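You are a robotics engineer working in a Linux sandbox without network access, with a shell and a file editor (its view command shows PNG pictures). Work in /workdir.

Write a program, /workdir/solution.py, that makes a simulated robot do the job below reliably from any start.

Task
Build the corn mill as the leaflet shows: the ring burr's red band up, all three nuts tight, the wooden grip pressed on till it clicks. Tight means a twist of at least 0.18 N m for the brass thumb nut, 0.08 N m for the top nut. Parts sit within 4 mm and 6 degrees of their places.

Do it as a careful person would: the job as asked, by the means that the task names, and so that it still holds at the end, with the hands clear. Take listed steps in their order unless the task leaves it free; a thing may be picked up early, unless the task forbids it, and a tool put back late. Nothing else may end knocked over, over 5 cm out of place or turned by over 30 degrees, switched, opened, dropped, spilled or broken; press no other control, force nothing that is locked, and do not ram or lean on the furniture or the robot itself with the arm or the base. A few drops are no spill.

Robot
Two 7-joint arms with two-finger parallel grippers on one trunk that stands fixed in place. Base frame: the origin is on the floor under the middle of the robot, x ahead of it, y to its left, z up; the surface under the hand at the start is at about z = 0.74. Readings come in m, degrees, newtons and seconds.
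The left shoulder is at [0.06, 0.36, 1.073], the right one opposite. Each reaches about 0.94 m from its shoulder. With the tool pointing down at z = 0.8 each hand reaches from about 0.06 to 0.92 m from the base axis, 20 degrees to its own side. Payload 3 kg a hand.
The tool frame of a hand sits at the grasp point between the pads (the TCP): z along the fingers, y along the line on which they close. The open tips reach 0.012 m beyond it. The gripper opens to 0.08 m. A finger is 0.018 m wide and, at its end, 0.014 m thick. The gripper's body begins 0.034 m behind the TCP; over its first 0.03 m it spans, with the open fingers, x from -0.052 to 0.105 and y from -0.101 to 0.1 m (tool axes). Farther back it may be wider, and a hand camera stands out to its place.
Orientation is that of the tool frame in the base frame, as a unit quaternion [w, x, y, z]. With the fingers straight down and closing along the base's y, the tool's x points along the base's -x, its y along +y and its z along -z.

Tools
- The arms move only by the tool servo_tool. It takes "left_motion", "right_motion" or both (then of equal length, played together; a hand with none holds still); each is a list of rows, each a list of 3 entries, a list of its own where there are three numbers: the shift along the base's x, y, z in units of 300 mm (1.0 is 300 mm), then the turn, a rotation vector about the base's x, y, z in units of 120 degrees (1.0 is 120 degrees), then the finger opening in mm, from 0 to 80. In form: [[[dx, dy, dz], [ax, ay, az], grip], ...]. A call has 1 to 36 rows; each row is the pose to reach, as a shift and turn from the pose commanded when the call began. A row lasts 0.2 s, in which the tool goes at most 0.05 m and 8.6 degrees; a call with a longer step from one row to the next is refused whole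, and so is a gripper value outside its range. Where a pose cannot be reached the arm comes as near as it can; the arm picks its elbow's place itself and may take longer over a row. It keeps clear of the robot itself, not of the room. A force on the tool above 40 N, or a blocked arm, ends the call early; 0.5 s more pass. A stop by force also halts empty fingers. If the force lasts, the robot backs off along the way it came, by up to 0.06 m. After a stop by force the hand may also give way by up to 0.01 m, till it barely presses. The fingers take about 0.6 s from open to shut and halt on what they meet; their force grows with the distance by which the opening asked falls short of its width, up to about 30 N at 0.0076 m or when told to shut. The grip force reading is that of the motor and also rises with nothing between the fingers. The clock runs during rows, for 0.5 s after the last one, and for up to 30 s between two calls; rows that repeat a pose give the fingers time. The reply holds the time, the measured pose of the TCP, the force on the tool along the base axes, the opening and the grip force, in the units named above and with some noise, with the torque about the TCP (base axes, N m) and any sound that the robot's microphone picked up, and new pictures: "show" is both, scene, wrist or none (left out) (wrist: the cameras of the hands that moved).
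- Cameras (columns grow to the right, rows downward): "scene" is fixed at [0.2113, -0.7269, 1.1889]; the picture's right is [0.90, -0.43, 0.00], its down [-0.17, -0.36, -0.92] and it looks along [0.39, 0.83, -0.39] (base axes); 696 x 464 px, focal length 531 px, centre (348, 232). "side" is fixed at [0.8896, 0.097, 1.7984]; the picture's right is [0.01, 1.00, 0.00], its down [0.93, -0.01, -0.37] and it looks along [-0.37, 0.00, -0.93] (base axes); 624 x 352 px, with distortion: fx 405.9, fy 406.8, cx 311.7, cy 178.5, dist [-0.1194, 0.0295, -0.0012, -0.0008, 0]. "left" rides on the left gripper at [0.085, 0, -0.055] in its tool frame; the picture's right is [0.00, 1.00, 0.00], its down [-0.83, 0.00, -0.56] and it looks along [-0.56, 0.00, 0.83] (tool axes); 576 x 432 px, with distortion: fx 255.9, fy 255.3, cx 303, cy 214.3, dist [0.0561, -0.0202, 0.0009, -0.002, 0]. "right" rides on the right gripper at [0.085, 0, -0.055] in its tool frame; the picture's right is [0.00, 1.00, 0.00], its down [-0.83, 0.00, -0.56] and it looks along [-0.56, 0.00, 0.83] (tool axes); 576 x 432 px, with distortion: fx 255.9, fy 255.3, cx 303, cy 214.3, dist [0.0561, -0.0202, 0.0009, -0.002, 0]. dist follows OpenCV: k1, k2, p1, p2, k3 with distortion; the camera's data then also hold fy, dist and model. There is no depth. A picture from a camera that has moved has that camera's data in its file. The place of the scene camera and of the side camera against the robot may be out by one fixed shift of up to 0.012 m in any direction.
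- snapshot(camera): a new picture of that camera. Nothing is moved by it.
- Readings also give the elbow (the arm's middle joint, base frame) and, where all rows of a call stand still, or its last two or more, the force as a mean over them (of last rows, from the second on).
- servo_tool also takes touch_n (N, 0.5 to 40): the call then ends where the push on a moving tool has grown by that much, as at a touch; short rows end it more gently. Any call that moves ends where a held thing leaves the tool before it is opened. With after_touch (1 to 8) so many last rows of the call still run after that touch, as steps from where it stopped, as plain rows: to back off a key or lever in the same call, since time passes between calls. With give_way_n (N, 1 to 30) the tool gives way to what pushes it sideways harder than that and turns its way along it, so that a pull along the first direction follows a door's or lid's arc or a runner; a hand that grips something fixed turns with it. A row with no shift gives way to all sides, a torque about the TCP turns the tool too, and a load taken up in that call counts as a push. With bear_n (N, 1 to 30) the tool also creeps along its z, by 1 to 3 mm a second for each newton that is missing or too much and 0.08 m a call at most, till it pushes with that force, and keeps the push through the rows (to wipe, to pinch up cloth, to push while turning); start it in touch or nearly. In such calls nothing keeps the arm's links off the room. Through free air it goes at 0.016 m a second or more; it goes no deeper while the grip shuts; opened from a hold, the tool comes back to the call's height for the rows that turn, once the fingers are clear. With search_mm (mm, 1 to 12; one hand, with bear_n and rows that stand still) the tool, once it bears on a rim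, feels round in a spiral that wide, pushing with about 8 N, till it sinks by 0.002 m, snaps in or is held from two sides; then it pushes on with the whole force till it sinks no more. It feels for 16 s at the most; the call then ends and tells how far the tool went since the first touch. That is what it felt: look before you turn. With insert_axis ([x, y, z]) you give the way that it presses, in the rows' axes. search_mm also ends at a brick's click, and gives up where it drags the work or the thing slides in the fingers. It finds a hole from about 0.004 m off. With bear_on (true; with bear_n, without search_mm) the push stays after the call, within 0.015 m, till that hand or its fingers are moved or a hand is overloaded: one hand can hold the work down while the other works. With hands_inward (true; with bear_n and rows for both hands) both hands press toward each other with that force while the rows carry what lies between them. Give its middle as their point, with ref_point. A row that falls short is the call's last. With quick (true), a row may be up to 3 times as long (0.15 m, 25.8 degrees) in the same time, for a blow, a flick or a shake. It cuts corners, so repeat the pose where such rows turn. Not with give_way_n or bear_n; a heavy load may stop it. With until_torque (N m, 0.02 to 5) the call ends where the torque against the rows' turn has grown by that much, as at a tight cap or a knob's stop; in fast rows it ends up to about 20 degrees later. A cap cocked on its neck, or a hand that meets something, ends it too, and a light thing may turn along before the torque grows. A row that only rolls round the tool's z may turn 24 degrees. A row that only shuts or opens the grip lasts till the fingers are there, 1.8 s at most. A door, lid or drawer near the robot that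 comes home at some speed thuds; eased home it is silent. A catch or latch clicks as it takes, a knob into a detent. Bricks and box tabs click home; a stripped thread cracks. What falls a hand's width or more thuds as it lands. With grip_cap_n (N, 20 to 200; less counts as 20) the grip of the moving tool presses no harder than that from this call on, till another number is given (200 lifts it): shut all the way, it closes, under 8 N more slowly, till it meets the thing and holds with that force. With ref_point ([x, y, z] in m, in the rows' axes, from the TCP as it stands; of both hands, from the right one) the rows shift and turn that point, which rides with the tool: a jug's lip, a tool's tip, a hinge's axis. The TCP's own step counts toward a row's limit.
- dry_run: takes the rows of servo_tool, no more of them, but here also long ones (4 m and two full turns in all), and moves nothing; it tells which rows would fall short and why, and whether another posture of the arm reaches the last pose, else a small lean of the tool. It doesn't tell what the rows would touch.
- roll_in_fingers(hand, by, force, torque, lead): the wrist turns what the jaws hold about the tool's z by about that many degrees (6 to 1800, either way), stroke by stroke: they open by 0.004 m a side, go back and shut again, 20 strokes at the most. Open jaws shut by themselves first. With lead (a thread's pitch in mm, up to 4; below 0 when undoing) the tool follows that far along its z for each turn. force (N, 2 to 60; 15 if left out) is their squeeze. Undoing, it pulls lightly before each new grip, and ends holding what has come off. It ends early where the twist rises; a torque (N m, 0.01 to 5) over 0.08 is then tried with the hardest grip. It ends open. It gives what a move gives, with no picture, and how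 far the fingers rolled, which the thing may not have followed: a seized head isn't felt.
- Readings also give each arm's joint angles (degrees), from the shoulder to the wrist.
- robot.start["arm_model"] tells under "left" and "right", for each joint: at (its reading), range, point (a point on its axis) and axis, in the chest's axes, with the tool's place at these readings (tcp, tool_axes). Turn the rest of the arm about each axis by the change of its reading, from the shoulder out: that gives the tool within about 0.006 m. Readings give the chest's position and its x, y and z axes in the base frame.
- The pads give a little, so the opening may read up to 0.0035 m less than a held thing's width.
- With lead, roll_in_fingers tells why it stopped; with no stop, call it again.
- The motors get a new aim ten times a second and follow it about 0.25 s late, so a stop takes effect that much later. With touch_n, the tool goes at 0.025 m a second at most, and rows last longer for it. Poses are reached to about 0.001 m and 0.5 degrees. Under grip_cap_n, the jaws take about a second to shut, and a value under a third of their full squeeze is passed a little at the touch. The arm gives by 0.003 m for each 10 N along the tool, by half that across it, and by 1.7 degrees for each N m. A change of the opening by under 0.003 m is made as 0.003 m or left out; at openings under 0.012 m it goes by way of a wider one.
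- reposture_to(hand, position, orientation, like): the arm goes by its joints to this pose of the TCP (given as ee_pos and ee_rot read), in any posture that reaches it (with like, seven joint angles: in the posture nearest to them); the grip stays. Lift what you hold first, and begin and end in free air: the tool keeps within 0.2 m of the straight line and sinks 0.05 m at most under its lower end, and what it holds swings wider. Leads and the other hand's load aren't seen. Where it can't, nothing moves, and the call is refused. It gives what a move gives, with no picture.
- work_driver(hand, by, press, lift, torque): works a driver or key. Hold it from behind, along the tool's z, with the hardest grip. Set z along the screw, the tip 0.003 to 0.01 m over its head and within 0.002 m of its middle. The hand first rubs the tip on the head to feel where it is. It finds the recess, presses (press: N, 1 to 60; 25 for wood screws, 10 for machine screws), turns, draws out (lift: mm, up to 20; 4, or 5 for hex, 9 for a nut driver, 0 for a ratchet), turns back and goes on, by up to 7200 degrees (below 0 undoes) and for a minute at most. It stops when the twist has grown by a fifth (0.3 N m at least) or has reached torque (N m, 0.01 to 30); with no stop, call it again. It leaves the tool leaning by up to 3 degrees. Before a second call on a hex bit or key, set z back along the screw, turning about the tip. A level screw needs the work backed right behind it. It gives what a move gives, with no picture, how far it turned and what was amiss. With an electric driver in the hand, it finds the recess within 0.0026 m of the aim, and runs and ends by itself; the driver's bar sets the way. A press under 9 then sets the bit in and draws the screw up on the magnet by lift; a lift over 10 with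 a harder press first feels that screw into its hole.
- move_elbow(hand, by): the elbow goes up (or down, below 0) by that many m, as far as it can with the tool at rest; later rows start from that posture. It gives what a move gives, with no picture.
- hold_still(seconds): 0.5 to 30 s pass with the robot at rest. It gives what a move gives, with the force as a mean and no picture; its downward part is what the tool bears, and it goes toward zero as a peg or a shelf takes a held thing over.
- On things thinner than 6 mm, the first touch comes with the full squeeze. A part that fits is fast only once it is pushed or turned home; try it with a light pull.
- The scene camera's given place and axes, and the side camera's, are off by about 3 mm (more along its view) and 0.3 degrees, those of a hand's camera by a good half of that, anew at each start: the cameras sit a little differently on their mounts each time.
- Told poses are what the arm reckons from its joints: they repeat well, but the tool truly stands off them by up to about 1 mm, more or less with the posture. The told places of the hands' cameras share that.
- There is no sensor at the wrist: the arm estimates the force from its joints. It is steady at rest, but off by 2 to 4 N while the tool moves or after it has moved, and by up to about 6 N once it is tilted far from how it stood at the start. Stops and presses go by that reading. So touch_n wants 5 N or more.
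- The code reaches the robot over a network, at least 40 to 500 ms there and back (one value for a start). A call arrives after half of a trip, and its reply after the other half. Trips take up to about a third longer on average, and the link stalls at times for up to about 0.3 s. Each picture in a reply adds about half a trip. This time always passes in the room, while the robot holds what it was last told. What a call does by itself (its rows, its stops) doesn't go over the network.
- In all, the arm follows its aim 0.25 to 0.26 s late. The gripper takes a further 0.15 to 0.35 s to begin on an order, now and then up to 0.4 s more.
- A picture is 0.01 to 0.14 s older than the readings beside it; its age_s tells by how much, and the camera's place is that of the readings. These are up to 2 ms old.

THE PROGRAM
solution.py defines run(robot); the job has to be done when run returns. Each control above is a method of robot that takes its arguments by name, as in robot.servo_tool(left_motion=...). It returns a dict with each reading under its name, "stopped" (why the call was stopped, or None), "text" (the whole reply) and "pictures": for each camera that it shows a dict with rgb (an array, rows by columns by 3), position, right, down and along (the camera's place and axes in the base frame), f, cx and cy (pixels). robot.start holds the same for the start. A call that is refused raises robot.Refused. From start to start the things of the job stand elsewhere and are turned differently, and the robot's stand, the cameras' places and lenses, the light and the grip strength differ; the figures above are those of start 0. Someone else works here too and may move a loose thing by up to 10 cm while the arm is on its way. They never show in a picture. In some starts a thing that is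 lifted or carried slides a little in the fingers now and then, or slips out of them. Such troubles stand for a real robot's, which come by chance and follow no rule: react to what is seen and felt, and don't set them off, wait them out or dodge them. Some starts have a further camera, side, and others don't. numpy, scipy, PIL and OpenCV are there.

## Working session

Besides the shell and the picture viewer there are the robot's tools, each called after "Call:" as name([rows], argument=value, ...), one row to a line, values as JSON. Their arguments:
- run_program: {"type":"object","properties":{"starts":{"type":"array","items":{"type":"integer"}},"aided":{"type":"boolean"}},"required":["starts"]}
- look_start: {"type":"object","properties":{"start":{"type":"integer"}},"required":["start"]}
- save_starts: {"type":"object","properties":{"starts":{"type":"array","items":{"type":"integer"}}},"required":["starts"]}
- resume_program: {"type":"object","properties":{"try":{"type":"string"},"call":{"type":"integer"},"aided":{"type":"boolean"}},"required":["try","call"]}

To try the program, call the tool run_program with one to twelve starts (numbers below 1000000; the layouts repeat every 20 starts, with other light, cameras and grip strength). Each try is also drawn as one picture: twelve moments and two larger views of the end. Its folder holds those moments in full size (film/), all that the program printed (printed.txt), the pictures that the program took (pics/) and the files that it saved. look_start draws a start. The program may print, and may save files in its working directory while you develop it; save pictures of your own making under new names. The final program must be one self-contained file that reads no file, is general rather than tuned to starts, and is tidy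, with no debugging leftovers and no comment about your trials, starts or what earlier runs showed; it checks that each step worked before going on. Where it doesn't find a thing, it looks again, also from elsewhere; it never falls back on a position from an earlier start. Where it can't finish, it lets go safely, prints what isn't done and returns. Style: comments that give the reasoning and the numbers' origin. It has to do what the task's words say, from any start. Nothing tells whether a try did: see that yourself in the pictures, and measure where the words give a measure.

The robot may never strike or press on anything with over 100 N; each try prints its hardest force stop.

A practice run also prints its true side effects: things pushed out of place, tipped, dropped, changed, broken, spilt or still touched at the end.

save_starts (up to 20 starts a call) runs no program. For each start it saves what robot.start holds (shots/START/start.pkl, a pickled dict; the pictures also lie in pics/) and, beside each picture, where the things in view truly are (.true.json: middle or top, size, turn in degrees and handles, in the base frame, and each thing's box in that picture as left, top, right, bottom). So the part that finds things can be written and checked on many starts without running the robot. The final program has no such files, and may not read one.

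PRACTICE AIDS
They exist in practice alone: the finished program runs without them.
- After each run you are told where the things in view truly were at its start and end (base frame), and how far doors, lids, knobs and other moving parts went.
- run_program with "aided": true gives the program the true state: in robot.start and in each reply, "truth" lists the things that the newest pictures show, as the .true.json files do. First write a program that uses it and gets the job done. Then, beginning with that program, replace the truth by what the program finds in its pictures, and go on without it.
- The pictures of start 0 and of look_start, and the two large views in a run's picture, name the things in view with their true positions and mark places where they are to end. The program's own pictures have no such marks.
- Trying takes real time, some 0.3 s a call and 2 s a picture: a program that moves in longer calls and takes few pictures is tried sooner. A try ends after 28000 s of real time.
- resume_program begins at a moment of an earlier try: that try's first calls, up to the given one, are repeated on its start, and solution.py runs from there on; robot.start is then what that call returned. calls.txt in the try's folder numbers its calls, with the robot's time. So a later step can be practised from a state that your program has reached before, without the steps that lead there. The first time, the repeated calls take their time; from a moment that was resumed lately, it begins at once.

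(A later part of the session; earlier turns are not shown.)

View /workdir/runs/055_start427/film.png

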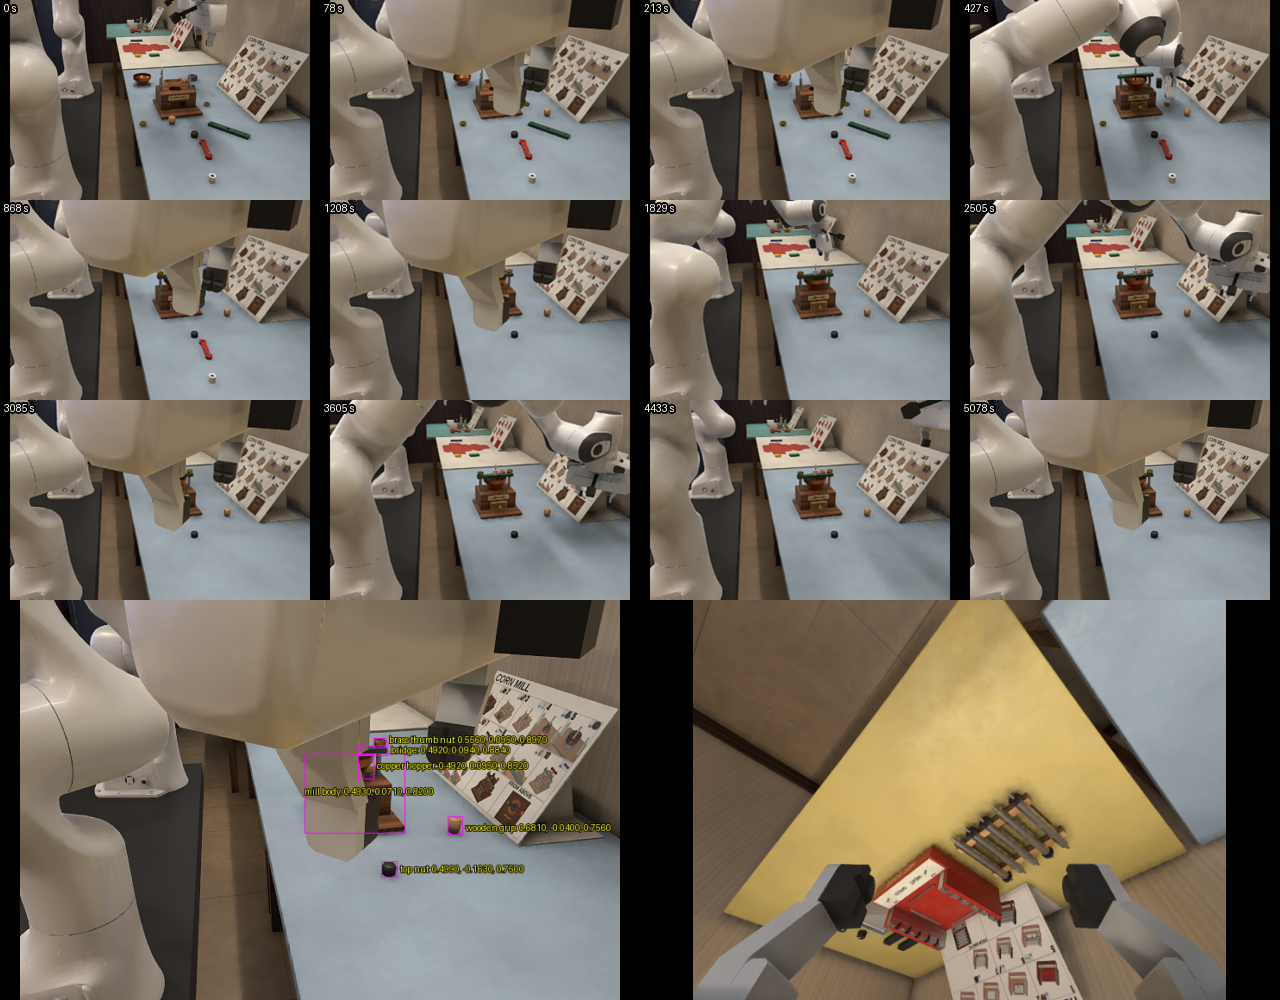

